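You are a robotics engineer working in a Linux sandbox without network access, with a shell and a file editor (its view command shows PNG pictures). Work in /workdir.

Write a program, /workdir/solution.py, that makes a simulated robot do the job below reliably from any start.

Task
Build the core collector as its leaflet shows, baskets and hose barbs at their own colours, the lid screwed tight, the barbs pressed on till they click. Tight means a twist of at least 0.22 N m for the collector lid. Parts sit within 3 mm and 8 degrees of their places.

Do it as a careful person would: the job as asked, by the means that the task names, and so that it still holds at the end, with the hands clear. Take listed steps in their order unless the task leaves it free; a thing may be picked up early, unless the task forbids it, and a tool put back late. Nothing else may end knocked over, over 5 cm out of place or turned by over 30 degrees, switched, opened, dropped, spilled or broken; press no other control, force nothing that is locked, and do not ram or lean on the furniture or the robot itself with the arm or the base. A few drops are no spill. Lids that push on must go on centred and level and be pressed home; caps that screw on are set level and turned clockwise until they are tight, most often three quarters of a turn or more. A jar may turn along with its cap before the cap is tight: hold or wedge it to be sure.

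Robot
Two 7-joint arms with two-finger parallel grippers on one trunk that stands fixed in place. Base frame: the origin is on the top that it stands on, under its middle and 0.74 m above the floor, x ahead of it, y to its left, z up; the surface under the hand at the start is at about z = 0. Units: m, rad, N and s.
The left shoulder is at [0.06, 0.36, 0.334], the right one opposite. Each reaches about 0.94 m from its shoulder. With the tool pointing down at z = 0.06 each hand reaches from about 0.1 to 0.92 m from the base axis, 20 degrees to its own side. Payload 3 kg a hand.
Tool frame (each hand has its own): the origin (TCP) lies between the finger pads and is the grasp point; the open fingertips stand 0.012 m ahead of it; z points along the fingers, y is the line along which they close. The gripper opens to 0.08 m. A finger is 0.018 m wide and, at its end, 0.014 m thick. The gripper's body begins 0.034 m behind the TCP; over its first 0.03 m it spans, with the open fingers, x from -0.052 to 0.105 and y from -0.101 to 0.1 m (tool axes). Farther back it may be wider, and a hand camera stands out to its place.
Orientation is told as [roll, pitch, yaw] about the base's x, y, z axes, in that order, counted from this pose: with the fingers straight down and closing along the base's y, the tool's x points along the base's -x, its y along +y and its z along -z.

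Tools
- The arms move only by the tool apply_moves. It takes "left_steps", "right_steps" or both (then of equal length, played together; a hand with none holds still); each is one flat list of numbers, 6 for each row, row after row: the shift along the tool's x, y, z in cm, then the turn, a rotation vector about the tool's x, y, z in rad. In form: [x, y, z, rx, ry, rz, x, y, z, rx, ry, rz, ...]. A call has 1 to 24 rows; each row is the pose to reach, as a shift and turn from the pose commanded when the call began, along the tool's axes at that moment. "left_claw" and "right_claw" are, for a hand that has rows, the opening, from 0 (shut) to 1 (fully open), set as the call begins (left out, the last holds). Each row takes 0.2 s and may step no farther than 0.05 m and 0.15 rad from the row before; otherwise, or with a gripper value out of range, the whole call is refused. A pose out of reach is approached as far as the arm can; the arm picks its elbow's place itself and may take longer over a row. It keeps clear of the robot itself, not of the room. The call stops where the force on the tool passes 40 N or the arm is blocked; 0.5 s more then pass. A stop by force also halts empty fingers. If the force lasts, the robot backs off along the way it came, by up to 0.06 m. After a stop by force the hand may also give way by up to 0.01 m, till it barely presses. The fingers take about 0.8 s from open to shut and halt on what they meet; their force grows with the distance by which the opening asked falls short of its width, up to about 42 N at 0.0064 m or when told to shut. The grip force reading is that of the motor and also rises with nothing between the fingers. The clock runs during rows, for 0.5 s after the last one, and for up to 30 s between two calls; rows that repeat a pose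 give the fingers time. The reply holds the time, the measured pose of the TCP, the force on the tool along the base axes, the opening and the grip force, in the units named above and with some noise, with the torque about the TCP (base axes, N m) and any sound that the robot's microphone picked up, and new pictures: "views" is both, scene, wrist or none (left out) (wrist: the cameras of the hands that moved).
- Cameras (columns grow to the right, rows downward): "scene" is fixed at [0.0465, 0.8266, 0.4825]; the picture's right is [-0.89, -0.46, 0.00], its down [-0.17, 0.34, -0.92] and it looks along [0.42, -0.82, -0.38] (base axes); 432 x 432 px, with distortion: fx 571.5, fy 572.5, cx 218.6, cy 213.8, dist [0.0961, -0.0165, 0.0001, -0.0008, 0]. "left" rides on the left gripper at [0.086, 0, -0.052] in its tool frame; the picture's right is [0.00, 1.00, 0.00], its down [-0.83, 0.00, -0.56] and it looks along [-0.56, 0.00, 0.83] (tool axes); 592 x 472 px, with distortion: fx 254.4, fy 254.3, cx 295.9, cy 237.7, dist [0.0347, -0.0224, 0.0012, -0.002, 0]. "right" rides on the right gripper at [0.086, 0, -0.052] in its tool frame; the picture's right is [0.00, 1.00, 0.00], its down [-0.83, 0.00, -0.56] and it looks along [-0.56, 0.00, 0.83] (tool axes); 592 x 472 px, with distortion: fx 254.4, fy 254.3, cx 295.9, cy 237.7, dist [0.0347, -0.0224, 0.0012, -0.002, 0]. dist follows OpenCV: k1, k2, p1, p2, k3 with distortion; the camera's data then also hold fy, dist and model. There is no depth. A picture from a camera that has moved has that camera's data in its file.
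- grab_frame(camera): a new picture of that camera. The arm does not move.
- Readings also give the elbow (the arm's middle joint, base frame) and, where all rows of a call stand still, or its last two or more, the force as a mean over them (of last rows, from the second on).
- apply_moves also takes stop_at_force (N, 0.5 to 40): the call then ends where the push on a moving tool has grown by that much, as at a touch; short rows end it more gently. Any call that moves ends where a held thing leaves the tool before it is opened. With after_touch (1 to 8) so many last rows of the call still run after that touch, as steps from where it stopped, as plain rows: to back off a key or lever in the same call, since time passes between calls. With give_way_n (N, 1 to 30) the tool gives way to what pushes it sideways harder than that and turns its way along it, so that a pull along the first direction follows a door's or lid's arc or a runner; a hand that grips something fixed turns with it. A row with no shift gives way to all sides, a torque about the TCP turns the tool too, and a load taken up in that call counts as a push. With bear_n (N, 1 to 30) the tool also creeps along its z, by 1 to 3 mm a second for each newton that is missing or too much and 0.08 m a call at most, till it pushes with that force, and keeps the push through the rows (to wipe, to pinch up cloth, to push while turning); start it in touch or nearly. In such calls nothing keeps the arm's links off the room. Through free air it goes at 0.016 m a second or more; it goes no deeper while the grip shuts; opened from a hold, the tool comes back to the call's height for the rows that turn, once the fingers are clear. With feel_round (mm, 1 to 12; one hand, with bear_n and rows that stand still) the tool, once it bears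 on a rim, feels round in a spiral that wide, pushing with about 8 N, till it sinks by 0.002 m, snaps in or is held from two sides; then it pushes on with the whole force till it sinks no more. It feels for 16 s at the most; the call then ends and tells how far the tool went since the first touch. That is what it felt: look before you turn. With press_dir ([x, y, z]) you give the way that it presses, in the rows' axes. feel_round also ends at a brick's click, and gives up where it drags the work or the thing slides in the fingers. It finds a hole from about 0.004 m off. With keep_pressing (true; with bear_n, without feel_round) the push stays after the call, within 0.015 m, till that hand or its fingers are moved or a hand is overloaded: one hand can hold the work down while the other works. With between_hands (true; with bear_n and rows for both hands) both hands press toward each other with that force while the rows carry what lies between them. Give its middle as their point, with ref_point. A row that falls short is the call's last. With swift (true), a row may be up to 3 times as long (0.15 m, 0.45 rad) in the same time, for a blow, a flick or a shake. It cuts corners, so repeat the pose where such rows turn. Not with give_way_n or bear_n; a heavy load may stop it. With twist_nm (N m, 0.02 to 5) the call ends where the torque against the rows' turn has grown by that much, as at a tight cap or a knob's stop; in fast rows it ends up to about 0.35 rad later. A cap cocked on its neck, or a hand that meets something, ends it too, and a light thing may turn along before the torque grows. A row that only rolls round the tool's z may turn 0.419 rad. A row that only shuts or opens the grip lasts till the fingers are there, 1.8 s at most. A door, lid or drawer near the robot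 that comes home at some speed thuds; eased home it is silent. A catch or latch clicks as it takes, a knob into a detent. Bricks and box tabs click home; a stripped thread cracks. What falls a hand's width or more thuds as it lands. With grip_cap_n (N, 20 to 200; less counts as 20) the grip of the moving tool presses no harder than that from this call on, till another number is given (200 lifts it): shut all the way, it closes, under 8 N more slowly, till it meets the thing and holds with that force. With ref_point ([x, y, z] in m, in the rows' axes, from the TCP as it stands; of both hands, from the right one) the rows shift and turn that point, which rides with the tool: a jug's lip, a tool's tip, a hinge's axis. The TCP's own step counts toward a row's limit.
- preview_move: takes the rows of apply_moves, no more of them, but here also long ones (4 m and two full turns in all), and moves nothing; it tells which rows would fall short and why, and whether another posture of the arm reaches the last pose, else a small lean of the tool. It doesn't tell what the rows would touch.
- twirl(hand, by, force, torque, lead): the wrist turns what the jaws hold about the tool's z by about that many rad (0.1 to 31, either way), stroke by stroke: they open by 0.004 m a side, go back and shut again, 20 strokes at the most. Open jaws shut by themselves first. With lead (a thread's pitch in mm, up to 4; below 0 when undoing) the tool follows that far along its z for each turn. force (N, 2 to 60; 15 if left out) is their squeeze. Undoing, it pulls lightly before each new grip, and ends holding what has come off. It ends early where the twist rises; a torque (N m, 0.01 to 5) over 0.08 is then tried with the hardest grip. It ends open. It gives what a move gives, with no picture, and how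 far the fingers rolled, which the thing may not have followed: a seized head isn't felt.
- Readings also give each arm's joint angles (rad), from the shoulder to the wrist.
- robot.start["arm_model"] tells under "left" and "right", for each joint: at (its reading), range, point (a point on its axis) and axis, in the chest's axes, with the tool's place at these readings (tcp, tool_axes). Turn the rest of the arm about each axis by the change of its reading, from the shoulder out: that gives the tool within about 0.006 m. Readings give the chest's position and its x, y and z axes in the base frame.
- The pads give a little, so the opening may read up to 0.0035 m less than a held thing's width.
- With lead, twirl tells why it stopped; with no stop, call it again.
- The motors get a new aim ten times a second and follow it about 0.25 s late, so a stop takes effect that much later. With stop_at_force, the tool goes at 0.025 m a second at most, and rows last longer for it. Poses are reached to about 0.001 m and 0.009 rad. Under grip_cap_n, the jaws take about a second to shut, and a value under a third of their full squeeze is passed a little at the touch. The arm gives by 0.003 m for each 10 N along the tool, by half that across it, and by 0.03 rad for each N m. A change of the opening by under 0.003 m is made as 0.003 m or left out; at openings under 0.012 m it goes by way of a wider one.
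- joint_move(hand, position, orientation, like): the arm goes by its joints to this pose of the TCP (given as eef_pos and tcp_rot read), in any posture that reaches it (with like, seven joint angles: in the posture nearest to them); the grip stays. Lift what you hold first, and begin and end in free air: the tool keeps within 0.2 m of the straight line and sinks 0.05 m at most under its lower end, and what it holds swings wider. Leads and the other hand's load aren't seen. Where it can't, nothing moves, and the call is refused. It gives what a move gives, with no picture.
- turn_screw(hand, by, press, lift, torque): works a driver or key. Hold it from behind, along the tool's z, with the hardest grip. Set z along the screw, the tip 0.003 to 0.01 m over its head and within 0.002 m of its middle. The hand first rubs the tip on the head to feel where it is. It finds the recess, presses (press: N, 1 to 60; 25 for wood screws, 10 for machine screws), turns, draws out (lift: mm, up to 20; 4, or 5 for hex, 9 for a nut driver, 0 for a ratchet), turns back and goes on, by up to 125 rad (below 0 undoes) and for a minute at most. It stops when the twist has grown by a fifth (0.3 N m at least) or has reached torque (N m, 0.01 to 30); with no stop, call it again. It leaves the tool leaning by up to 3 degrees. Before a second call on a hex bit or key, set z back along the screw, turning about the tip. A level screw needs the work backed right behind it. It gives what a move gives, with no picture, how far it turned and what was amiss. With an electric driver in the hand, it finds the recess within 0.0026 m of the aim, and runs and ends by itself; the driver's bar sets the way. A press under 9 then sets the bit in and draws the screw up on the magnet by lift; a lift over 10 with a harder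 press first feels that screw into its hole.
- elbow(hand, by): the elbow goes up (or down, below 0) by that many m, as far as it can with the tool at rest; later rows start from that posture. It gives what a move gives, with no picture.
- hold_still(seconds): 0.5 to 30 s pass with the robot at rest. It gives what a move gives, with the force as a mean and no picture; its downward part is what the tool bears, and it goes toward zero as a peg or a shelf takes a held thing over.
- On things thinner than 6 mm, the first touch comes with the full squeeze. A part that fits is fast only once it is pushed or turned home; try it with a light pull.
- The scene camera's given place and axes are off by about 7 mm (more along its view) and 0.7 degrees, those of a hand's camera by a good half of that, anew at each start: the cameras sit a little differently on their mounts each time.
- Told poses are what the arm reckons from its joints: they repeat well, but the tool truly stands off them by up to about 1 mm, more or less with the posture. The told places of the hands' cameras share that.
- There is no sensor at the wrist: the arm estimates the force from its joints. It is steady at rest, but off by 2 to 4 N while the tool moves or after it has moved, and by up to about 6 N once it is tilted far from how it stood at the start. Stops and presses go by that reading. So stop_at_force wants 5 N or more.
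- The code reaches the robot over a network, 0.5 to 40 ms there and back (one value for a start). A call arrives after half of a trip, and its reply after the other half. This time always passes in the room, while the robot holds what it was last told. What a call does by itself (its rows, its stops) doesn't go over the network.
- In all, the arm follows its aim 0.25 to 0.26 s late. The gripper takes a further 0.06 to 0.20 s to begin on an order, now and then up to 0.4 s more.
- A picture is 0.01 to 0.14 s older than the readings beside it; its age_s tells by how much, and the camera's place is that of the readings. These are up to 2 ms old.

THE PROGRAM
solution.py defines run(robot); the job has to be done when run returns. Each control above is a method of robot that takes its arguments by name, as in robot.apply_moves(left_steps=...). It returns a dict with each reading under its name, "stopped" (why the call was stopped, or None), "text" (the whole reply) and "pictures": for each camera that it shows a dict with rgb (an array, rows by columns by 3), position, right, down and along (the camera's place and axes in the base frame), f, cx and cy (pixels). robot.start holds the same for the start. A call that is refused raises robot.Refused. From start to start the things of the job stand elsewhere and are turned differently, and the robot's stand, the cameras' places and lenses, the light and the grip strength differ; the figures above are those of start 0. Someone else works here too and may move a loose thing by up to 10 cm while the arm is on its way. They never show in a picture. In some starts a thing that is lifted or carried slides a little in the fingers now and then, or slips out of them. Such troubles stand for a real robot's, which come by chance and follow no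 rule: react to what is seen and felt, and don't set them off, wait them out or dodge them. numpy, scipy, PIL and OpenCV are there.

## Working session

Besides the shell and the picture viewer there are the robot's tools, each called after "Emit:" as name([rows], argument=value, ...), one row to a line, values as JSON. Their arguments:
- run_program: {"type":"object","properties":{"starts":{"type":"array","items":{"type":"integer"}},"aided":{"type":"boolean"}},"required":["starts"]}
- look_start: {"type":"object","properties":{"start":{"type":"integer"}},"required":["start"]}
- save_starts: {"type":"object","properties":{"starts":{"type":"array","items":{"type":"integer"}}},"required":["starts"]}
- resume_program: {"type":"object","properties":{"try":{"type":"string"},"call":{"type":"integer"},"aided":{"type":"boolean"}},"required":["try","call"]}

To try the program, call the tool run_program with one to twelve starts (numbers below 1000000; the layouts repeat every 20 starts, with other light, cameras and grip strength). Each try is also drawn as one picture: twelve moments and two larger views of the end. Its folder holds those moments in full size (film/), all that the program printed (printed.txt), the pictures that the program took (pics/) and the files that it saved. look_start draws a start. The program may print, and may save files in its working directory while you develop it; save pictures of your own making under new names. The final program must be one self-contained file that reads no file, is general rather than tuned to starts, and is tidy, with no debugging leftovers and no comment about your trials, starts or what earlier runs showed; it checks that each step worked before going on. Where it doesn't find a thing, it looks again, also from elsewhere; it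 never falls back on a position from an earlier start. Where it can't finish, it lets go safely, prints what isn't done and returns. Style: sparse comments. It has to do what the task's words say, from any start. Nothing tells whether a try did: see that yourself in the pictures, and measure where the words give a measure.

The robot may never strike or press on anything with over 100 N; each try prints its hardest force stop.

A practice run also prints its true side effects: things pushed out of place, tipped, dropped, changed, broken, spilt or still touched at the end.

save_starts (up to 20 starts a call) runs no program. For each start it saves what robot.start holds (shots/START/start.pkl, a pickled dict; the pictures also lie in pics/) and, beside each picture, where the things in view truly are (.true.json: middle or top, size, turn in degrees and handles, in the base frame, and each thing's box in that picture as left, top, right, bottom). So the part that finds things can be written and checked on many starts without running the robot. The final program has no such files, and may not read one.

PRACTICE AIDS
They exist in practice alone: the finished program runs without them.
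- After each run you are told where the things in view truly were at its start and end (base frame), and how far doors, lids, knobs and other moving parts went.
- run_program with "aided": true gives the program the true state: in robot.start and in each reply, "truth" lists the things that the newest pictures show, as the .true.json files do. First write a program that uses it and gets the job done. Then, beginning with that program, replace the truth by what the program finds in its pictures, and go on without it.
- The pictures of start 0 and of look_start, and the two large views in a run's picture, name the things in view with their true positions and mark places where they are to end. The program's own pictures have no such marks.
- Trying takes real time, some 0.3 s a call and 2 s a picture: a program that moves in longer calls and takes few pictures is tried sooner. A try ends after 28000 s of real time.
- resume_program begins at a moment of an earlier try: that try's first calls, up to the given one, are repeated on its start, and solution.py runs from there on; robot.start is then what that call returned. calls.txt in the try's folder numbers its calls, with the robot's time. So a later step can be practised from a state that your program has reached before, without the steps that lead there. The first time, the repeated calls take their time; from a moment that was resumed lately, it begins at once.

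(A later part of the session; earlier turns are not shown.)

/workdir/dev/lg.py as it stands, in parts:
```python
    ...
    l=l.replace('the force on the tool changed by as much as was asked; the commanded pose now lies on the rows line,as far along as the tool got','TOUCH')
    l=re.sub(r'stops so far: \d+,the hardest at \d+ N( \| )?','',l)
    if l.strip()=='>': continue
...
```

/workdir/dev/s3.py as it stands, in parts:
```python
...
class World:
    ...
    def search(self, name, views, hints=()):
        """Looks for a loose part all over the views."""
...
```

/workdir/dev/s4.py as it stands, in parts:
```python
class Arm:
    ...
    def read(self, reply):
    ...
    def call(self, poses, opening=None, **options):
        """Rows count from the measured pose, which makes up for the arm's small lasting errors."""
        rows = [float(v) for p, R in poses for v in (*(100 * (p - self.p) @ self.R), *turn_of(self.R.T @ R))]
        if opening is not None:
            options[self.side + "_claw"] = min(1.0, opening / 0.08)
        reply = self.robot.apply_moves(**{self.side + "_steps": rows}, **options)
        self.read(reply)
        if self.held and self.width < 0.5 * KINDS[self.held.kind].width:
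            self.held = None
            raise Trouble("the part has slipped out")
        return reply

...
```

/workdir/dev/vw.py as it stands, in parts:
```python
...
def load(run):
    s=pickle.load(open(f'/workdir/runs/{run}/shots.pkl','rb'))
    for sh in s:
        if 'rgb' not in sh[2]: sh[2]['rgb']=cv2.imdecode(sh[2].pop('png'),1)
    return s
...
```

Emit:
run_program(starts=[4,17,2,13,15,1,5,9,12,14,16,19], aided=true)

```text
start 4: the program ran to its end; ended at 782 s after 538 calls; force stops 0; side effects: none; picture: runs/019_start4/film.png
truly, at the start (base frame, m): sieve disc middle [0.184, 0.257, 0.019], turned -179.0 degrees; basket carousel middle [0.415, 0.215, 0.02], turned -55.0 degrees; red core basket middle [0.39, -0.02, 0.031], turned -90.0 degrees; orange core basket middle [0.431, 0.113, 0.031], turned -54.0 degrees; yellow core basket middle [0.337, -0.105, 0.031], turned -106.0 degrees; green core basket middle [0.39, 0.06, 0.031], turned -90.0 degrees; blue core basket middle [0.39, -0.06, 0.031], turned -90.0 degrees; purple core basket middle [0.39, 0.02, 0.031], turned -90.0 degrees; seal ring middle [0.265, -0.205, 0.012], turned -90.0 degrees; collector lid middle [0.425, -0.205, 0.035], turned -90.0 degrees; vacuum hose barb middle [0.45, 0.03, 0.025], turned -90.0 degrees; probe hose barb middle [0.453, -0.005, 0.017], turned -43.0 degrees; core collector leaflet middle [0.62, 0.0, 0.133], turned -90.0 degrees; yellow sorting bin middle [0.6, 0.395, 0.028], turned -90.0 degrees; grey sorting bin middle [0.6, -0.395, 0.028], turned -90.0 degrees; core collector board middle [0.345, 0.0, 0.009], turned -90.0 degrees
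truly, at the end (base frame, m): sieve disc middle [0.273, 0.001, 0.031], turned 176.0 degrees; basket carousel middle [0.273, 0.0, 0.054], turned -95.0 degrees; red core basket middle [0.27, -0.035, 0.047], turned -94.0 degrees; orange core basket middle [0.302, -0.02, 0.047], turned -59.0 degrees; yellow core basket middle [0.306, 0.016, 0.047], turned -110.0 degrees; green core basket middle [0.277, 0.036, 0.047], turned -139.0 degrees; blue core basket middle [0.243, 0.021, 0.047], turned -94.0 degrees; purple core basket middle [0.241, -0.014, 0.047], turned -139.0 degrees; seal ring middle [0.272, 0.0, 0.042], turned -94.0 degrees; collector lid middle [0.273, 0.0, 0.073], turned -125.0 degrees; vacuum hose barb middle [0.246, -0.037, 0.099], turned -93.0 degrees; probe hose barb middle [0.299, 0.038, 0.099], turned 86.0 degrees; collector cup middle [0.273, 0.0, 0.038], turned -94.0 degrees; core collector board middle [0.345, 0.0, 0.009], turned -90.0 degrees; core collector leaflet middle [0.62, 0.0, 0.133], turned -90.0 degrees; blue sorting bin middle [0.6, 0.55, 0.028], turned -90.0 degrees
green barb: the part has slipped out.
green barb: the fingers did not close on it.
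The collector is built.

start 17: the program ran to its end; ended at 681 s after 482 calls; force stops 1, the hardest at 40 N; side effects: none; picture: runs/019_start17/film.png
truly, at the start (base frame, m): sieve disc middle [0.274, 0.413, 0.017], turned 2.0 degrees; basket carousel middle [0.425, 0.385, 0.02], turned 13.0 degrees; red core basket middle [0.39, 0.08, 0.031], turned -90.0 degrees; orange core basket middle [0.363, 0.249, 0.031], turned -40.0 degrees; yellow core basket middle [0.312, 0.003, 0.031], turned 145.0 degrees; green core basket middle [0.39, 0.16, 0.031], turned -90.0 degrees; blue core basket middle [0.425, 0.022, 0.031], turned -149.0 degrees; purple core basket middle [0.39, 0.12, 0.031], turned -90.0 degrees; seal ring middle [0.265, -0.105, 0.012], turned -90.0 degrees; collector lid middle [0.412, -0.166, 0.035], turned 92.0 degrees; vacuum hose barb middle [0.45, 0.13, 0.025], turned -90.0 degrees; probe hose barb middle [0.45, 0.07, 0.025], turned -90.0 degrees; yellow sorting bin middle [0.6, 0.495, 0.028], turned -90.0 degrees; core collector leaflet middle [0.62, 0.1, 0.133], turned -90.0 degrees; blue sorting bin middle [0.6, 0.65, 0.028], turned -90.0 degrees; core collector board middle [0.345, 0.1, 0.009], turned -90.0 degrees
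truly, at the end (base frame, m): sieve disc middle [0.273, 0.1, 0.031], turned -50.0 degrees; basket carousel middle [0.273, 0.101, 0.054], turned -96.0 degrees; red core basket middle [0.269, 0.065, 0.047], turned -96.0 degrees; orange core basket middle [0.302, 0.079, 0.047], turned -46.0 degrees; yellow core basket middle [0.306, 0.115, 0.047], turned 79.0 degrees; green core basket middle [0.277, 0.136, 0.047], turned -97.0 degrees; blue core basket middle [0.244, 0.122, 0.047], turned -156.0 degrees; purple core basket middle [0.24, 0.087, 0.047], turned -97.0 degrees; seal ring middle [0.272, 0.101, 0.042], turned -96.0 degrees; collector lid middle [0.273, 0.1, 0.073], turned -171.0 degrees; vacuum hose barb middle [0.227, 0.093, 0.099], turned -91.0 degrees; probe hose barb middle [0.318, 0.107, 0.099], turned -92.0 degrees; collector cup middle [0.273, 0.1, 0.038], turned -97.0 degrees; core collector board middle [0.345, 0.1, 0.009], turned -90.0 degrees; core collector leaflet middle [0.62, 0.1, 0.133], turned -90.0 degrees
The collector is built.

start 2: the program ran to its end; ended at 974 s after 677 calls; force stops 0; side effects: none; picture: runs/019_start2/film.png
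truly, at the start (base frame, m): sieve disc middle [0.239, 0.217, 0.019], turned -111.0 degrees; basket carousel middle [0.405, 0.299, 0.018], turned 38.0 degrees; red core basket middle [0.39, -0.02, 0.031], turned -90.0 degrees; orange core basket middle [0.385, 0.165, 0.031], turned -116.0 degrees; yellow core basket middle [0.32, -0.092, 0.031], turned 162.0 degrees; green core basket middle [0.39, 0.06, 0.031], turned -90.0 degrees; blue core basket middle [0.39, -0.06, 0.031], turned -90.0 degrees; purple core basket middle [0.39, 0.02, 0.031], turned -90.0 degrees; seal ring middle [0.265, -0.205, 0.012], turned -90.0 degrees; collector lid middle [0.432, -0.173, 0.035], turned 180.0 degrees; vacuum hose barb middle [0.429, 0.016, 0.016], turned -65.0 degrees; probe hose barb middle [0.455, -0.053, 0.016], turned -146.0 degrees; core collector leaflet middle [0.62, 0.0, 0.133], turned -90.0 degrees; yellow sorting bin middle [0.6, 0.395, 0.028], turned -90.0 degrees; grey sorting bin middle [0.6, -0.395, 0.028], turned -90.0 degrees; core collector board middle [0.345, 0.0, 0.009], turned -90.0 degrees
truly, at the end (base frame, m): sieve disc middle [0.269, -0.002, 0.031], turned -110.0 degrees; basket carousel middle [0.27, -0.002, 0.054], turned -86.0 degrees; red core basket middle [0.272, -0.037, 0.047], turned -89.0 degrees; orange core basket middle [0.302, -0.017, 0.047], turned -116.0 degrees; yellow core basket middle [0.299, 0.019, 0.047], turned 105.0 degrees; green core basket middle [0.267, 0.035, 0.047], turned -148.0 degrees; blue core basket middle [0.237, 0.014, 0.047], turned -88.0 degrees; purple core basket middle [0.24, -0.022, 0.047], turned -134.0 degrees; seal ring middle [0.27, -0.003, 0.042], turned -93.0 degrees; collector lid middle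 [0.269, -0.001, 0.073], turned -94.0 degrees; vacuum hose barb middle [0.266, -0.047, 0.099], turned 28.0 degrees; probe hose barb middle [0.272, 0.044, 0.099], turned 61.0 degrees; collector cup middle [0.269, -0.001, 0.038], turned -89.0 degrees; core collector board middle [0.345, 0.0, 0.009], turned -90.0 degrees; core collector leaflet middle [0.62, 0.0, 0.133], turned -90.0 degrees; blue sorting bin middle [0.6, 0.55, 0.028], turned -90.0 degrees
green basket: it does not sit right.
green basket: it does not sit right.
The collector is built.

start 13: the program ran to its end; ended at 726 s after 526 calls; force stops 0; side effects: none; picture: runs/019_start13/film.png
truly, at the start (base frame, m): sieve disc middle [0.287, 0.205, 0.017], turned -68.0 degrees; basket carousel middle [0.426, 0.17, 0.02], turned 174.0 degrees; red core basket middle [0.39, -0.12, 0.031], turned -90.0 degrees; orange core basket middle [0.326, 0.003, 0.031], turned -158.0 degrees; yellow core basket middle [0.327, -0.211, 0.031], turned -141.0 degrees; green core basket middle [0.39, -0.04, 0.031], turned -90.0 degrees; blue core basket middle [0.39, -0.16, 0.031], turned -90.0 degrees; purple core basket middle [0.419, -0.079, 0.031], turned -44.0 degrees; seal ring middle [0.251, -0.319, 0.012], turned -72.0 degrees; collector lid middle [0.425, -0.305, 0.035], turned -90.0 degrees; vacuum hose barb middle [0.468, -0.101, 0.017], turned -74.0 degrees; probe hose barb middle [0.45, -0.13, 0.025], turned -90.0 degrees; core collector leaflet middle [0.62, -0.1, 0.133], turned -90.0 degrees; yellow sorting bin middle [0.6, 0.295, 0.028], turned -90.0 degrees; core collector board middle [0.345, -0.1, 0.009], turned -90.0 degrees; grey sorting bin middle [0.6, -0.495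, 0.028], turned -90.0 degrees
truly, at the end (base frame, m): sieve disc middle [0.27, -0.099, 0.031], turned -75.0 degrees; basket carousel middle [0.27, -0.1, 0.054], turned -98.0 degrees; red core basket middle [0.266, -0.136, 0.047], turned -96.0 degrees; orange core basket middle [0.299, -0.121, 0.047], turned -164.0 degrees; yellow core basket middle [0.303, -0.085, 0.047], turned -147.0 degrees; green core basket middle [0.275, -0.064, 0.047], turned -96.0 degrees; blue core basket middle [0.241, -0.078, 0.047], turned -96.0 degrees; purple core basket middle [0.236, -0.114, 0.047], turned -51.0 degrees; seal ring middle [0.27, -0.099, 0.042], turned -65.0 degrees; collector lid middle [0.27, -0.1, 0.073], turned -98.0 degrees; vacuum hose barb middle [0.264, -0.145, 0.099], turned 59.0 degrees; probe hose barb middle [0.276, -0.054, 0.099], turned -91.0 degrees; collector cup middle [0.27, -0.1, 0.038], turned -96.0 degrees; core collector board middle [0.345, -0.1, 0.009], turned -90.0 degrees; core collector leaflet middle [0.62, -0.1, 0.133], turned -90.0 degrees; teal sorting bin middle [0.6, -0.65, 0.028], turned -90.0 degrees
blue barb: it is seen somewhere else each time.
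The collector is built.

start 15: the program ran to its end; ended at 743 s after 516 calls; force stops 0; side effects: none; picture: runs/019_start15/film.png
truly, at the start (base frame, m): sieve disc middle [0.216, 0.261, 0.019], turned -179.0 degrees; basket carousel middle [0.42, 0.235, 0.02], turned 90.0 degrees; red core basket middle [0.39, -0.02, 0.031], turned -90.0 degrees; orange core basket middle [0.397, 0.153, 0.031], turned 62.0 degrees; yellow core basket middle [0.362, -0.102, 0.031], turned -118.0 degrees; green core basket middle [0.39, 0.06, 0.031], turned -90.0 degrees; blue core basket middle [0.39, -0.06, 0.031], turned -90.0 degrees; purple core basket middle [0.39, 0.02, 0.031], turned -90.0 degrees; seal ring middle [0.265, -0.205, 0.012], turned -90.0 degrees; collector lid middle [0.418, -0.237, 0.035], turned -86.0 degrees; vacuum hose barb middle [0.45, 0.03, 0.025], turned -90.0 degrees; probe hose barb middle [0.435, -0.022, 0.017], turned -93.0 degrees; grey sorting bin middle [0.6, -0.395, 0.028], turned -90.0 degrees; core collector leaflet middle [0.621, 0.024, 0.133], turned -90.0 degrees; yellow sorting bin middle [0.6, 0.395, 0.028], turned -90.0 degrees; core collector board middle [0.345, 0.0, 0.009], turned -90.0 degrees
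truly, at the end (base frame, m): sieve disc middle [0.27, -0.001, 0.031], turned 170.0 degrees; basket carousel middle [0.271, -0.001, 0.054], turned -94.0 degrees; red core basket middle [0.269, -0.036, 0.047], turned -91.0 degrees; orange core basket middle [0.301, -0.02, 0.047], turned 61.0 degrees; yellow core basket middle [0.303, 0.016, 0.047], turned -120.0 degrees; green core basket middle [0.273, 0.036, 0.047], turned -91.0 degrees; blue core basket middle [0.242, 0.019, 0.047], turned -91.0 degrees; purple core basket middle [0.238, -0.017, 0.047], turned -136.0 degrees; seal ring middle [0.271, -0.001, 0.042], turned -106.0 degrees; collector lid middle [0.27, -0.001, 0.073], turned -93.0 degrees; vacuum hose barb middle [0.268, -0.047, 0.099], turned -91.0 degrees; probe hose barb middle [0.273, 0.045, 0.099], turned 62.0 degrees; collector cup middle [0.27, -0.001, 0.038], turned -91.0 degrees; core collector board middle [0.345, 0.0, 0.009], turned -90.0 degrees; core collector leaflet middle [0.621, 0.024, 0.133], turned -90.0 degrees; blue sorting bin middle [0.6, 0.55, 0.028], turned -90.0 degrees
The collector is built.

start 1: the program ran to its end; ended at 732 s after 562 calls; force stops 0; side effects: none; picture: runs/019_start1/film.png
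truly, at the start (base frame, m): sieve disc middle [0.242, 0.153, 0.019], turned 157.0 degrees; basket carousel middle [0.407, 0.237, 0.02], turned -82.0 degrees; red core basket middle [0.39, -0.02, 0.031], turned -90.0 degrees; orange core basket middle [0.422, 0.107, 0.031], turned 47.0 degrees; yellow core basket middle [0.433, -0.114, 0.031], turned -132.0 degrees; green core basket middle [0.39, 0.06, 0.031], turned -90.0 degrees; blue core basket middle [0.39, -0.06, 0.031], turned -90.0 degrees; purple core basket middle [0.39, 0.02, 0.031], turned -90.0 degrees; seal ring middle [0.265, -0.205, 0.012], turned -90.0 degrees; collector lid middle [0.425, -0.205, 0.035], turned -90.0 degrees; vacuum hose barb middle [0.45, 0.03, 0.025], turned -90.0 degrees; probe hose barb middle [0.45, -0.03, 0.025], turned -90.0 degrees; yellow sorting bin middle [0.6, 0.395, 0.028], turned -90.0 degrees; core collector leaflet middle [0.62, 0.0, 0.133], turned -90.0 degrees; grey sorting bin middle [0.6, -0.395, 0.028], turned -90.0 degrees; blue sorting bin middle [0.6, 0.55, 0.028], turned -90.0 degrees
truly, at the end (base frame, m): sieve disc middle [0.271, 0.001, 0.031], turned 158.0 degrees; basket carousel middle [0.271, 0.001, 0.054], turned -93.0 degrees; red core basket middle [0.269, -0.034, 0.047], turned -90.0 degrees; orange core basket middle [0.301, -0.017, 0.047], turned 48.0 degrees; yellow core basket middle [0.302, 0.018, 0.047], turned -152.0 degrees; green core basket middle [0.273, 0.037, 0.047], turned -120.0 degrees; blue core basket middle [0.24, 0.02, 0.047], turned -90.0 degrees; purple core basket middle [0.239, -0.016, 0.047], turned -106.0 degrees; seal ring middle [0.271, 0.001, 0.042], turned -124.0 degrees; collector lid middle [0.27, 0.001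, 0.073], turned -121.0 degrees; vacuum hose barb middle [0.247, -0.038, 0.099], turned -91.0 degrees; probe hose barb middle [0.294, 0.041, 0.099], turned -91.0 degrees; collector cup middle [0.27, 0.001, 0.038], turned -90.0 degrees; core collector board middle [0.345, 0.0, 0.009], turned -90.0 degrees; core collector leaflet middle [0.62, 0.0, 0.133], turned -90.0 degrees
ring: the part has slipped out.
The collector is built.

start 5: the program ran to its end; ended at 841 s after 585 calls; force stops 2, the hardest at 46 N; side effects: none; picture: runs/019_start5/film.png
truly, at the start (base frame, m): sieve disc middle [0.238, 0.277, 0.019], turned 31.0 degrees; basket carousel middle [0.392, 0.252, 0.02], turned -87.0 degrees; red core basket middle [0.39, 0.03, 0.031], turned -90.0 degrees; orange core basket middle [0.328, 0.161, 0.031], turned -102.0 degrees; yellow core basket middle [0.341, -0.069, 0.031], turned -178.0 degrees; green core basket middle [0.39, 0.11, 0.031], turned -90.0 degrees; blue core basket middle [0.303, -0.042, 0.031], turned -86.0 degrees; purple core basket middle [0.39, 0.07, 0.031], turned -90.0 degrees; seal ring middle [0.265, -0.155, 0.012], turned -90.0 degrees; collector lid middle [0.418, -0.175, 0.035], turned 100.0 degrees; vacuum hose barb middle [0.435, 0.109, 0.017], turned 163.0 degrees; probe hose barb middle [0.442, -0.007, 0.017], turned -34.0 degrees; core collector leaflet middle [0.62, 0.05, 0.133], turned -90.0 degrees; yellow sorting bin middle [0.6, 0.445, 0.028], turned -90.0 degrees; grey sorting bin middle [0.6, -0.345, 0.028], turned -90.0 degrees; core collector board middle [0.345, 0.05, 0.009], turned -90.0 degrees
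truly, at the end (base frame, m): sieve disc middle [0.271, 0.052, 0.031], turned 10.0 degrees; basket carousel middle [0.27, 0.053, 0.054], turned -120.0 degrees; red core basket middle [0.253, 0.021, 0.047], turned -117.0 degrees; orange core basket middle [0.289, 0.021, 0.047], turned -130.0 degrees; yellow core basket middle [0.307, 0.052, 0.047], turned -176.0 degrees; green core basket middle [0.288, 0.084, 0.047], turned -118.0 degrees; blue core basket middle [0.252, 0.084, 0.047], turned -113.0 degrees; purple core basket middle [0.235, 0.052, 0.047], turned -163.0 degrees; seal ring middle [0.271, 0.052, 0.042], turned -102.0 degrees; collector lid middle [0.27, 0.052, 0.073], turned -118.0 degrees; vacuum hose barb middle [0.249, 0.012, 0.099], turned 29.0 degrees; probe hose barb middle [0.292, 0.093, 0.099], turned -26.0 degrees; collector cup middle [0.27, 0.052, 0.038], turned -118.0 degrees; core collector board middle [0.345, 0.05, 0.009], turned -90.0 degrees; core collector leaflet middle [0.62, 0.05, 0.133], turned -90.0 degrees
The collector is built.

start 9: the program ran to its end; ended at 743 s after 546 calls; force stops 1, the hardest at 40 N; side effects: none; picture: runs/019_start9/film.png
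truly, at the start (base frame, m): sieve disc middle [0.259, 0.244, 0.019], turned -74.0 degrees; basket carousel middle [0.408, 0.308, 0.02], turned -9.0 degrees; red core basket middle [0.39, 0.03, 0.031], turned -90.0 degrees; orange core basket middle [0.366, 0.123, 0.031], turned -122.0 degrees; yellow core basket middle [0.428, -0.038, 0.031], turned 114.0 degrees; green core basket middle [0.416, 0.11, 0.031], turned 91.0 degrees; blue core basket middle [0.39, -0.01, 0.031], turned -90.0 degrees; purple core basket middle [0.39, 0.07, 0.031], turned -90.0 degrees; seal ring middle [0.25, -0.112, 0.012], turned 176.0 degrees; collector lid middle [0.438, -0.145, 0.035], turned -179.0 degrees; vacuum hose barb middle [0.45, 0.08, 0.025], turned -90.0 degrees; probe hose barb middle [0.45, 0.041, 0.017], turned 69.0 degrees; core collector leaflet middle [0.62, 0.05, 0.133], turned -90.0 degrees; yellow sorting bin middle [0.6, 0.445, 0.028], turned -90.0 degrees; grey sorting bin middle [0.6, -0.345, 0.028], turned -90.0 degrees; core collector board middle [0.345, 0.05, 0.009], turned -90.0 degrees
truly, at the end (base frame, m): sieve disc middle [0.271, 0.048, 0.031], turned -85.0 degrees; basket carousel middle [0.271, 0.048, 0.054], turned -91.0 degrees; red core basket middle [0.27, 0.011, 0.047], turned -92.0 degrees; orange core basket middle [0.301, 0.029, 0.047], turned -124.0 degrees; yellow core basket middle [0.302, 0.065, 0.047], turned 128.0 degrees; green core basket middle [0.271, 0.084, 0.047], turned 59.0 degrees; blue core basket middle [0.24, 0.066, 0.047], turned -92.0 degrees; purple core basket middle [0.239, 0.03, 0.047], turned -92.0 degrees; seal ring middle [0.271, 0.047, 0.042], turned -171.0 degrees; collector lid middle [0.271, 0.047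, 0.073], turned -93.0 degrees; vacuum hose barb middle [0.268, 0.001, 0.099], turned -92.0 degrees; probe hose barb middle [0.273, 0.093, 0.099], turned -64.0 degrees; collector cup middle [0.271, 0.047, 0.038], turned -92.0 degrees; core collector board middle [0.345, 0.05, 0.009], turned -90.0 degrees; core collector leaflet middle [0.62, 0.05, 0.133], turned -90.0 degrees; blue sorting bin middle [0.6, 0.6, 0.028], turned -90.0 degrees
carousel: the part has slipped out.
The collector is built.

start 12: the program ran to its end; ended at 821 s after 567 calls; force stops 0; side effects: none; picture: runs/019_start12/film.png
truly, at the start (base frame, m): sieve disc middle [0.241, 0.225, 0.019], turned -48.0 degrees; basket carousel middle [0.421, 0.165, 0.02], turned 10.0 degrees; red core basket middle [0.39, -0.02, 0.031], turned -90.0 degrees; orange core basket middle [0.333, 0.117, 0.031], turned 137.0 degrees; yellow core basket middle [0.363, -0.102, 0.031], turned 144.0 degrees; green core basket middle [0.39, 0.06, 0.031], turned -90.0 degrees; blue core basket middle [0.429, -0.085, 0.031], turned -26.0 degrees; purple core basket middle [0.39, 0.02, 0.031], turned -90.0 degrees; collector lid middle [0.427, -0.225, 0.035], turned -176.0 degrees; vacuum hose barb middle [0.45, 0.003, 0.017], turned -113.0 degrees; probe hose barb middle [0.45, -0.03, 0.025], turned -90.0 degrees; core collector leaflet middle [0.62, 0.0, 0.133], turned -90.0 degrees; grey sorting bin middle [0.6, -0.395, 0.028], turned -90.0 degrees; yellow sorting bin middle [0.6, 0.395, 0.028], turned -90.0 degrees; teal sorting bin middle [0.6, -0.55, 0.028], turned -90.0 degrees; core collector board middle [0.345, 0.0, 0.009], turned -90.0 degrees
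truly, at the end (base frame, m): sieve disc middle [0.262, -0.008, 0.031], turned -62.0 degrees; basket carousel middle [0.261, -0.008, 0.054], turned -102.0 degrees; red core basket middle [0.253, -0.043, 0.047], turned -104.0 degrees; orange core basket middle [0.288, -0.032, 0.047], turned 123.0 degrees; yellow core basket middle [0.296, 0.003, 0.047], turned 131.0 degrees; green core basket middle [0.269, 0.027, 0.047], turned -104.0 degrees; blue core basket middle [0.234, 0.017, 0.047], turned -40.0 degrees; purple core basket middle [0.227, -0.018, 0.047], turned -104.0 degrees; seal ring middle [0.263, -0.007, 0.042], turned -131.0 degrees; collector lid middle [0.262, -0.008, 0.073], turned -106.0 degrees; vacuum hose barb middle [0.249, -0.052, 0.099], turned 56.0 degrees; probe hose barb middle [0.274, 0.037, 0.099], turned -91.0 degrees; collector cup middle [0.262, -0.008, 0.038], turned -104.0 degrees; core collector board middle [0.345, 0.0, 0.009], turned -90.0 degrees; core collector leaflet middle [0.62, 0.0, 0.133], turned -90.0 degrees; blue sorting bin middle [0.6, 0.55, 0.028], turned -90.0 degrees
first look: the views of the cup do not agree.
ring: the part has slipped out.
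ring: the part has slipped out.
The collector is built.

start 14: the program ran to its end; ended at 747 s after 520 calls; force stops 0; side effects: none; picture: runs/019_start14/film.png
truly, at the start (base frame, m): sieve disc middle [0.265, 0.215, 0.019], turned -90.0 degrees; basket carousel middle [0.394, 0.234, 0.02], turned 171.0 degrees; red core basket middle [0.39, -0.02, 0.031], turned -90.0 degrees; orange core basket middle [0.359, 0.103, 0.031], turned 79.0 degrees; yellow core basket middle [0.427, -0.098, 0.031], turned 157.0 degrees; green core basket middle [0.39, 0.06, 0.031], turned -90.0 degrees; blue core basket middle [0.39, -0.06, 0.031], turned -90.0 degrees; purple core basket middle [0.39, 0.02, 0.031], turned -90.0 degrees; seal ring middle [0.265, -0.205, 0.012], turned -90.0 degrees; collector lid middle [0.425, -0.205, 0.035], turned -90.0 degrees; vacuum hose barb middle [0.45, 0.03, 0.025], turned -90.0 degrees; probe hose barb middle [0.463, -0.053, 0.017], turned -131.0 degrees; yellow sorting bin middle [0.6, 0.395, 0.028], turned -90.0 degrees; core collector leaflet middle [0.62, 0.0, 0.133], turned -90.0 degrees; blue sorting bin middle [0.6, 0.55, 0.028], turned -90.0 degrees; grey sorting bin middle [0.6, -0.395, 0.028], turned -90.0 degrees
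truly, at the end (base frame, m): sieve disc middle [0.27, 0.0, 0.031], turned -98.0 degrees; basket carousel middle [0.27, 0.0, 0.054], turned -92.0 degrees; red core basket middle [0.269, -0.037, 0.047], turned -90.0 degrees; orange core basket middle [0.301, -0.019, 0.047], turned 79.0 degrees; yellow core basket middle [0.302, 0.017, 0.047], turned 142.0 degrees; green core basket middle [0.272, 0.035, 0.047], turned -120.0 degrees; blue core basket middle [0.24, 0.019, 0.047], turned -90.0 degrees; purple core basket middle [0.239, -0.017, 0.047], turned -135.0 degrees; seal ring middle [0.269, -0.001, 0.042], turned -91.0 degrees; collector lid middle [0.27, 0.0, 0.073], turned -122.0 degrees; vacuum hose barb middle [0.246, -0.039, 0.099], turned -92.0 degrees; probe hose barb middle [0.294, 0.039, 0.099], turned 61.0 degrees; collector cup middle [0.27, 0.0, 0.038], turned -90.0 degrees; core collector board middle [0.345, 0.0, 0.009], turned -90.0 degrees; core collector leaflet middle [0.62, 0.0, 0.133], turned -90.0 degrees
The collector is built.

start 16: the program ran to its end; ended at 873 s after 604 calls; force stops 0; side effects: none; picture: runs/019_start16/film.png
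truly, at the start (base frame, m): sieve disc middle [0.248, 0.258, 0.019], turned -7.0 degrees; basket carousel middle [0.437, 0.208, 0.02], turned 25.0 degrees; red core basket middle [0.39, -0.02, 0.031], turned -90.0 degrees; orange core basket middle [0.327, 0.102, 0.031], turned -74.0 degrees; yellow core basket middle [0.39, -0.1, 0.031], turned -90.0 degrees; green core basket middle [0.39, 0.06, 0.031], turned -90.0 degrees; blue core basket middle [0.39, -0.06, 0.031], turned -90.0 degrees; purple core basket middle [0.39, 0.02, 0.031], turned -90.0 degrees; seal ring middle [0.258, -0.175, 0.012], turned 115.0 degrees; collector lid middle [0.425, -0.205, 0.035], turned -90.0 degrees; vacuum hose barb middle [0.438, 0.057, 0.017], turned -110.0 degrees; probe hose barb middle [0.45, -0.03, 0.025], turned -90.0 degrees; core collector leaflet middle [0.62, 0.0, 0.133], turned -90.0 degrees; yellow sorting bin middle [0.6, 0.395, 0.028], turned -90.0 degrees; core collector board middle [0.345, 0.0, 0.009], turned -90.0 degrees; grey sorting bin middle [0.6, -0.395, 0.028], turned -90.0 degrees
truly, at the end (base frame, m): sieve disc middle [0.27, 0.0, 0.031], turned -7.0 degrees; basket carousel middle [0.27, 0.001, 0.054], turned -89.0 degrees; red core basket middle [0.271, -0.036, 0.047], turned -90.0 degrees; orange core basket middle [0.301, -0.017, 0.047], turned -74.0 degrees; yellow core basket middle [0.301, 0.019, 0.047], turned -120.0 degrees; green core basket middle [0.269, 0.037, 0.047], turned -90.0 degrees; blue core basket middle [0.238, 0.018, 0.047], turned -90.0 degrees; purple core basket middle [0.239, -0.018, 0.047], turned -90.0 degrees; seal ring middle [0.27, 0.001, 0.042], turned 115.0 degrees; collector lid middle [0.27, 0.0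, 0.073], turned -92.0 degrees; vacuum hose barb middle [0.268, -0.046, 0.099], turned 59.0 degrees; probe hose barb middle [0.272, 0.046, 0.099], turned -92.0 degrees; collector cup middle [0.27, 0.0, 0.038], turned -90.0 degrees; core collector board middle [0.345, 0.0, 0.009], turned -90.0 degrees; core collector leaflet middle [0.62, 0.0, 0.133], turned -90.0 degrees; blue sorting bin middle [0.6, 0.55, 0.028], turned -90.0 degrees
carousel: the part has slipped out.
red basket: the part has slipped out.
ring: the fingers did not close on it.
blue barb: it is seen somewhere else each time.
The collector is built.

start 19: the program ran to its end; ended at 943 s after 623 calls; force stops 0; side effects: none; picture: runs/019_start19/film.png
truly, at the start (base frame, m): sieve disc middle [0.275, 0.249, 0.019], turned -99.0 degrees; basket carousel middle [0.429, 0.236, 0.02], turned -180.0 degrees; red core basket middle [0.39, -0.02, 0.031], turned -90.0 degrees; orange core basket middle [0.341, 0.151, 0.031], turned 106.0 degrees; yellow core basket middle [0.39, -0.1, 0.031], turned -90.0 degrees; green core basket middle [0.39, 0.06, 0.031], turned -90.0 degrees; blue core basket middle [0.39, -0.06, 0.031], turned -90.0 degrees; purple core basket middle [0.39, 0.02, 0.031], turned -90.0 degrees; seal ring middle [0.265, -0.205, 0.012], turned -90.0 degrees; collector lid middle [0.425, -0.205, 0.035], turned -90.0 degrees; vacuum hose barb middle [0.465, 0.047, 0.017], turned 173.0 degrees; probe hose barb middle [0.45, -0.03, 0.025], turned -90.0 degrees; yellow sorting bin middle [0.6, 0.395, 0.028], turned -90.0 degrees; core collector leaflet middle [0.62, 0.0, 0.133], turned -90.0 degrees; blue sorting bin middle [0.6, 0.55, 0.028], turned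 -90.0 degrees; grey sorting bin middle [0.6, -0.395, 0.028], turned -90.0 degrees
truly, at the end (base frame, m): sieve disc middle [0.271, 0.0, 0.031], turned -100.0 degrees; basket carousel middle [0.27, 0.0, 0.054], turned -91.0 degrees; red core basket middle [0.27, -0.035, 0.047], turned -90.0 degrees; orange core basket middle [0.301, -0.018, 0.047], turned 105.0 degrees; yellow core basket middle [0.302, 0.018, 0.047], turned -120.0 degrees; green core basket middle [0.271, 0.036, 0.047], turned -90.0 degrees; blue core basket middle [0.24, 0.019, 0.047], turned -90.0 degrees; purple core basket middle [0.239, -0.016, 0.047], turned -135.0 degrees; seal ring middle [0.27, 0.0, 0.042], turned -91.0 degrees; collector lid middle [0.27, 0.001, 0.073], turned -122.0 degrees; vacuum hose barb middle [0.246, -0.039, 0.099], turned 12.0 degrees; probe hose barb middle [0.294, 0.04, 0.099], turned -90.0 degrees; collector cup middle [0.27, 0.001, 0.038], turned -90.0 degrees; core collector board middle [0.345, 0.0, 0.009], turned -90.0 degrees; core collector leaflet middle [0.62, 0.0, 0.133], turned -90.0 degrees
carousel: the part has slipped out.
blue barb: the part has slipped out.
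blue barb: the part has slipped out.
blue barb: it is seen somewhere else each time.
The collector is built.
```

```bash
cd /workdir/dev; cat > cupm.py <<'E'
# when did the cup move?
import sys,pickle,numpy as np,re
for run in sys.argv[1:]:
    s=pickle.load(open(f'/workdir/runs/{run}/shots.pkl','rb')); last=None; out=[]
    calls={int(m.group(2)):int(m.group(1)) for m in re.finditer(r'^(\d+) picture (\d+)',open(f'/workdir/runs/{run}/log.txt').read(),re.M)}
    prev=''
    for i,x in enumerate(s):
        t=x[4].get('collector cup')
        if x[0]!='peek': prev=x[0]
        if not t: continue
        v=np.r_[np.array(t['centre'][:2])*1e3,t['yaw']]
        if last is not None and (np.abs(v-last)>[1.5,1.5,1.5]).any(): out.append(f"c{calls[i]}({prev}) {np.round(v-last).astype(int).tolist()}"); last=v
        if last is None: last=v
    print(run,'; '.join(out))
E
python3 cupm.py $(cd ../runs; ls -d 019_*); for r in $(cd ../runs; ls -d 019_*); do echo "$r: $(grep -h '# stroke' ../runs/$r/log.txt | awk '{printf "%s%s ", $3, ($4=="True"?"":"*")}')"; done; grep -h -i -E "leant|knock|thud|crack|blocked|out of reach|passed its limit" ../runs/019_*/log.txt | sed 's/.*\] | //' | cut -c1-170 | sort | uniq -c
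```

```text
019_start1 
019_start12 c406(over lid) [2, 0, 1]; c417(over lid) [-1, -4, -3]; c419(over lid) [-9, -5, -11]
019_start13 c365(over lid) [0, 0, -6]
019_start14 
019_start15 
019_start16 
019_start17 c356(over lid) [-2, -3, 2]; c361(over lid) [-1, 2, 1]; c363(over lid) [1, 2, 0]; c372(over lid) [8, 6, -8]; c377(over lid) [-3, -7, -2]
019_start19 
019_start2 
019_start4 c353(over lid) [-5, -1, 3]; c358(over lid) [3, 1, -2]; c360(over lid) [5, 1, -5]
019_start5 c338(over lid) [0, 2, -1]; c340(over lid) [1, -1, -20]; c345(over lid) [0, 1, -2]; c350(over lid) [0, 0, -3]; c352(over lid) [-1, 0, -2]
019_start9 c397(over lid) [1, -3, -2]
019_start1: 210 390 523 545* 546* 1* 2* 
019_start12: 89 269 449 523 563 566* 566* 1* 1* 
019_start13: 140 320 501 523 563 571* 571* 1* 1* 
019_start14: 210 390 523 546* 546* 1* 1* 
019_start15: 106 286 466 523 547* 547* 1* 2* 
019_start16: 105 286 466 523 547* 548* 1* 1* 
019_start17: 99 279 459 523 528* 567 608 624* 629* 1* 2* 
019_start19: 210 389 523 545* 546* 1* 2* 
019_start2: 90 271 450 523 550* 550* 0* 1* 
019_start4: 211 391 523 549* 550* 1* 2* 
019_start5: 132 229* 269 312* 352 484* 524 564 574* 574* 1* 2* 
019_start9: 57 238 417 523 548* 548* 1* 1* 
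      1 heard: snap | stops so far: 1, the hardest at 40 N | stopped in row 1 (right hand): the force on the tool passed its limit at 40 N (the readings are from after the stop);
      1 heard: thud | stopped in row 5 (right hand): the held thing left the tool; the commanded pose is now the measured one
      1 stops so far: 1, the hardest at 40 N | stopped in row 5 (right hand): the force on the tool passed its limit at 40 N (the readings are from after the stop); the commanded
      1 stops so far: 1, the hardest at 46 N | stopped in row 19 (left hand): the force on the tool passed its limit at 46 N (the readings are from after the stop); the commanded
      1 stops so far: 2, the hardest at 46 N | stopped in row 8 (left hand): the force on the tool passed its limit at 43 N (the readings are from after the stop); the commanded 
```

```bash
cd /workdir/dev; cat > seg.py <<'E'
# seg.py run from-regex to-regex [nth] : compact log between two notes
import re,sys
L=open(f'/workdir/runs/{sys.argv[1]}/log.txt').read().split('\n')
i=[i for i,l in enumerate(L) if re.search(sys.argv[2],l)][int(sys.argv[4]) if len(sys.argv)>4 else 0]
j=next((j for j in range(i+1,len(L)) if re.search(sys.argv[3],L[j])),len(L)-1)
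for l in L[i:j+1]:
    if ' picture ' in l and 'peek' in l or '# peek' in l: continue
    l=re.sub(r' q\[.*','',l.replace(', ',',')).replace('apply_moves ','').replace("'","").replace('{} ','')
    l=re.sub(r"\w+ joints allow a turn about the tools z of: \[[^]]*\]( \| )?",'',l)
    l=re.sub(r"stopped in row (\d+) \(\w+ hand\): ",r'STOP\1 ',l)
    l=re.sub(r"the force on the tool changed by as much.*",'TOUCH',l); l=re.sub(r"the torque grew.*",'TORQUE',l)
    l=re.sub(r'stops so far: \d+,the hardest at \d+ N( \| )?','',l); l=re.sub(r' t\d+\.\d (left|right)',lambda m:' '+m.group(1)[0].upper(),l)
    l=re.sub(r'(left|right)_claw','claw',l).replace('stop_at_force: ','f').replace('views: wrist','v').replace(' basket','')
    l=re.sub(r'p\[([^]]*)\]',lambda m:'p['+','.join(f'{float(v)*1e3:.1f}' for v in m.group(1).split(','))+']',l)
    if l.strip()!='>': print(l.strip()[:190])
E
python3 seg.py 019_start5 'picture.*off lid' 'sits lid'
```

```text
328 picture 84 left off lid
# hold lid(291.8,11.2,85.3 t0 y-174 |e -0.2,0.3,-0.7 T0 Y-174) fit lid(292.5,10.3,85.2 t1 y-174 |e 0.3,-0.4,-0.8 T0 Y-174) [0.67,0.66] 1.5 [-1.1,0.1,0.1]
# follow cup(270.4,49.7,8.0 t0 |e 0.4,-0.3,0.0 T0 Y0) 0.99 0.35
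329 L rows3 p[270.7,49.4,137.4] r[0.002,-0.005,-1.07] F[0.6,-0.6,-2.0] M[0.09,0.06,-0.18] w0.031 g42.3
330 L rows6 {f8} p[269.8,49.9,114.1] r[-0.002,-0.002,-1.065] F[-0.2,-0.3,-1.0] M[0.08,0.12,-0.02] w0.031 g42.5
331 L rows1 {v} p[269.9,49.9,114.2] r[-0.002,-0.003,-1.065] F[-0.3,-0.3,-1.2] M[0.09,0.11,-0.02] w0.031 g41.9
331 picture 85 left over lid
# hold lid(269.7,49.9,63.5 t0 y-174 |e 0.8,-0.1,-0.5 T0 Y-173) fit lid(270.0,49.0,63.6 t1 y-174 |e 1.1,-0.7,-0.4 T0 Y-173) [0.75,0.75] 2.0 [-1.0,-0.2,-0.1]
332 L rows2 {f8} p[270.4,49.1,111.0] r[-0.002,-0.003,-1.065] F[0.0,-0.4,-1.1] M[0.0,0.21,-0.07] w0.031 g42.3
333 L rows2 {f8} p[269.9,50.2,108.3] r[0.007,-0.004,-1.073] F[1.4,-1.0,-0.9] M[0.22,0.33,-0.01] w0.031 g42.3
334 L rows1 {f8} p[271.5,49.7,106.9] r[-0.002,-0.002,-1.073] F[0.9,0.2,-0.4] M[0.09,0.22,-0.04] w0.031 g41.4
# entry lid(271.3,49.8,56.2 t0 y-174 |e 0.4,-0.2,0.2 T0 Y-174) aim [270.4,49.7,51.0]
336 L rows5 {f7} p[270.5,50.6,101.3] r[-0.008,-0.002,-1.064] F[-11.2,11.9,26.1] M[0.48,-0.35,-0.08] w0.0311 g42.3
> STOP5 TOUCH
337 L rows1 {f7} p[270.5,51.9,101.1] r[-0.011,0.0,-1.063] F[3.7,-0.6,-18.5] M[0.0,0.37,0.07] w0.0311 g42.2
> STOP1 TOUCH
# sunk lid(269.8,51.8,50.4 t1 y-174 |e 0.2,-0.1,-0.6 T0 Y-173) [3.7,-0.6,-18.5]
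339 L rows24 {twist_nm: 0.3} p[270.4,50.9,99.9] r[-0.003,0.01,2.92] F[1.9,3.1,-2.7] M[0.0,0.57,-0.14] w0.0311 g42.0
# stroke 132 True 0 [1.9,3.1,-2.7] 0.031
# true lid [0.271,0.051,0.077] -35.0 0
# true cup [0.271,0.051,0.038] -111.0 0
341 L rows2 {claw: 0.55} p[270.2,50.7,99.7] r[-0.002,0.008,2.918] F[0.0,-0.1,0.3] M[-0.1,0.12,-0.1] w0.0441 g0.1
342 L rows12 p[270.5,51.7,101.5] r[0.0,-0.005,-0.218] F[0.0,0.5,-1.7] M[-0.03,0.04,-0.12] w0.0441 g0.0
343 L rows2 {claw: 0.0} p[270.4,52.6,100.9] r[0.001,-0.005,-0.218] F[-0.1,3.4,0.0] M[0.14,-0.14,-0.11] w0.031 g42.0
344 L rows24 {twist_nm: 0.3} p[271.3,52.6,99.9] r[-0.003,-0.004,-1.909] F[2.2,2.8,0.5] M[0.2,0.55,0.03] w0.0311 g42.4
> STOP19 the force on the tool passed its limit at 46 N (the readings are from after the stop); the commanded pose is now the measured one
# stroke 229 False 1 [2.2,2.8,0.5] 0.031
# true lid [0.271,0.052,0.076] -132.0 0
# true cup [0.271,0.052,0.038] -113.0 0
346 L rows2 {claw: 0.55} p[271.2,52.3,99.7] r[-0.005,-0.006,-1.911] F[0.3,-0.2,1.2] M[-0.09,0.24,-0.01] w0.0441 g0.0
347 L rows2 p[271.1,52.3,99.6] r[0.002,0.002,-1.911] F[0.5,-0.8,1.1] M[0.02,0.26,-0.05] w0.0441 g0.0
348 L rows2 {claw: 0.0} p[271.1,52.3,99.6] r[0.002,0.002,-1.911] F[-1.2,2.1,4.9] M[-0.12,-0.07,-0.09] w0.031 g41.9
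349 L rows24 {twist_nm: 0.3} p[270.8,52.1,99.0] r[-0.004,-0.007,-2.608] F[1.7,0.6,0.5] M[0.23,0.41,-0.03] w0.0311 g41.6
# stroke 269 True 0 [1.7,0.6,0.5] 0.031
# true lid [0.271,0.052,0.076] -172.0 0
# true cup [0.271,0.052,0.038] -116.0 0
351 L rows8 {twist_nm: 0.3} p[270.0,52.4,98.4] r[-0.001,0.003,2.925] F[2.1,0.5,-0.1] M[-0.03,-0.21,-0.1] w0.0311 g41.5
> STOP8 the force on the tool passed its limit at 43 N (the readings are from after the stop); the commanded pose is now the measured one
# stroke 312 False 1 [2.1,0.5,-0.1] 0.031
# true lid [0.27,0.052,0.075] 145.0 0
# true cup [0.27,0.052,0.038] -118.0 0
353 L rows2 {claw: 0.55} p[270.3,51.5,98.4] r[-0.001,0.005,2.925] F[0.0,0.1,0.5] M[-0.07,0.09,0.04] w0.0441 g0.0
354 L rows12 p[270.2,52.4,98.3] r[0.002,0.003,-0.217] F[-0.7,-0.4,-0.4] M[0.09,0.07,-0.16] w0.0441 g0.0
355 L rows2 {claw: 0.0} p[270.2,52.3,98.3] r[0.002,0.003,-0.217] F[-0.5,-0.4,-0.2] M[0.14,0.02,-0.17] w0.031 g42.0
356 L rows24 {twist_nm: 0.3} p[270.2,52.1,97.9] r[0.001,0.004,-0.916] F[0.4,2.9,1.3] M[0.18,0.41,-0.12] w0.031 g42.2
# stroke 352 True 0 [0.4,2.9,1.3] 0.031
# true lid [0.27,0.052,0.075] 105.0 0
# true cup [0.27,0.052,0.038] -118.0 0
358 L rows24 {twist_nm: 0.3} p[270.2,52.3,96.8] r[0.0,0.0,3.06] F[-1.7,2.7,3.1] M[0.22,-0.23,0.03] w0.0311 g42.0
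> STOP24 TORQUE
# stroke 484 False 1 [-1.7,2.7,3.1] 0.031
# true lid [0.27,0.052,0.074] -27.0 0
# true cup [0.27,0.052,0.038] -118.0 0
360 L rows2 {claw: 0.55} p[270.2,52.3,96.8] r[0.002,0.0,3.06] F[-0.1,0.3,-0.7] M[0.0,0.01,-0.01] w0.0439 g0.1
361 L rows12 p[270.4,51.8,97.1] r[0.005,-0.004,-0.076] F[-0.9,-0.7,-0.5] M[0.06,-0.02,0.0] w0.0439 g0.1
362 L rows2 {claw: 0.0} p[270.5,52.3,96.9] r[0.005,-0.002,-0.076] F[-0.4,2.3,0.9] M[-0.07,0.32,-0.05] w0.031 g42.2
363 L rows24 {twist_nm: 0.3} p[270.4,52.2,96.6] r[0.002,-0.002,-0.78] F[-3.0,3.6,2.3] M[-0.14,0.1,-0.17] w0.031 g41.8
# stroke 524 True 0 [-3.0,3.6,2.3] 0.031
# true lid [0.27,0.052,0.073] -67.0 0
# true cup [0.27,0.052,0.038] -118.0 0
365 L rows24 {twist_nm: 0.3} p[270.4,51.8,96.2] r[-0.002,-0.002,-1.478] F[-1.2,2.3,1.1] M[0.13,0.52,-0.1] w0.0311 g42.0
# stroke 564 True 0 [-1.2,2.3,1.1] 0.031
# true lid [0.27,0.052,0.073] -107.0 0
# true cup [0.27,0.052,0.038] -118.0 0
367 L rows24 {twist_nm: 0.3} p[270.3,51.7,96.1] r[-0.002,0.0,-1.642] F[-0.7,1.8,3.4] M[-0.12,0.68,-0.5] w0.0311 g42.2
> STOP7 TORQUE
# stroke 574 False 1 [-0.7,1.8,3.4] 0.031
# true lid [0.27,0.052,0.073] -117.0 0
# true cup [0.27,0.052,0.038] -118.0 0
369 L rows2 {claw: 0.55} p[270.3,51.7,96.1] r[-0.002,0.0,-1.634] F[-0.3,-0.1,1.4] M[0.0,0.05,-0.1] w0.0441 g0.1
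370 L rows2 p[270.3,51.7,96.0] r[-0.002,0.0,-1.642] F[-0.3,-0.4,1.5] M[0.08,0.05,-0.12] w0.0441 g0.1
371 L rows2 {claw: 0.0} p[270.3,51.7,96.0] r[-0.002,0.0,-1.642] F[0.1,-0.2,1.7] M[0.02,0.13,-0.17] w0.031 g41.7
372 L rows24 {twist_nm: 0.3} p[270.3,51.7,96.0] r[-0.002,0.0,-1.656] F[0.4,0.3,0.8] M[0.17,-0.06,-0.48] w0.031 g41.8
> STOP2 TORQUE
# stroke 574 False 2 [0.4,0.3,0.8] 0.031
# true lid [0.27,0.052,0.073] -117.0 0
# true cup [0.27,0.052,0.038] -118.0 0
374 L rows2 {claw: 0.55} p[270.4,51.7,95.9] r[0.0,0.0,-1.642] F[0.2,0.1,1.2] M[0.04,0.18,-0.16] w0.0439 g0.0
375 L rows6 p[269.9,52.0,130.7] r[0.0,0.0,-1.642] F[-1.7,-1.2,-1.1] M[0.05,-0.19,-0.15] w0.0439 g0.1
376 L rows1 p[270.8,49.7,130.9] r[0.0,0.0,-1.644] F[-0.6,-0.9,-0.1] M[0.08,-0.07,-0.06] w0.0439 g0.1
377 L rows1 {v} p[270.8,49.8,130.8] r[0.0,0.0,-1.642] F[-0.4,-0.9,-0.2] M[0.08,-0.06,-0.06] w0.0439 g0.0
377 picture 98 left done lid
378 L rows10 p[270.4,49.7,130.1] r[-0.002,0.0,-2.843] F[0.2,0.7,2.2] M[-0.25,0.03,-0.14] w0.0439 g0.0
379 L rows1 {v} p[270.3,49.7,130.1] r[-0.002,0.0,-2.84] F[0.3,0.5,2.3] M[-0.23,0.03,-0.14] w0.0439 g0.0
379 picture 99 left done lid
# follow cup(270.6,52.0,8.0 t0 |e 0.6,0.0,0.0 T0 Y-28) 0.87 0.4
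# sits lid(270.2,52.3,46.2 t1 y-27 |e 0.4,-0.1,0.2 T0 Y-27) [-0.2,-0.1,0.2] 0.65 0.84
```

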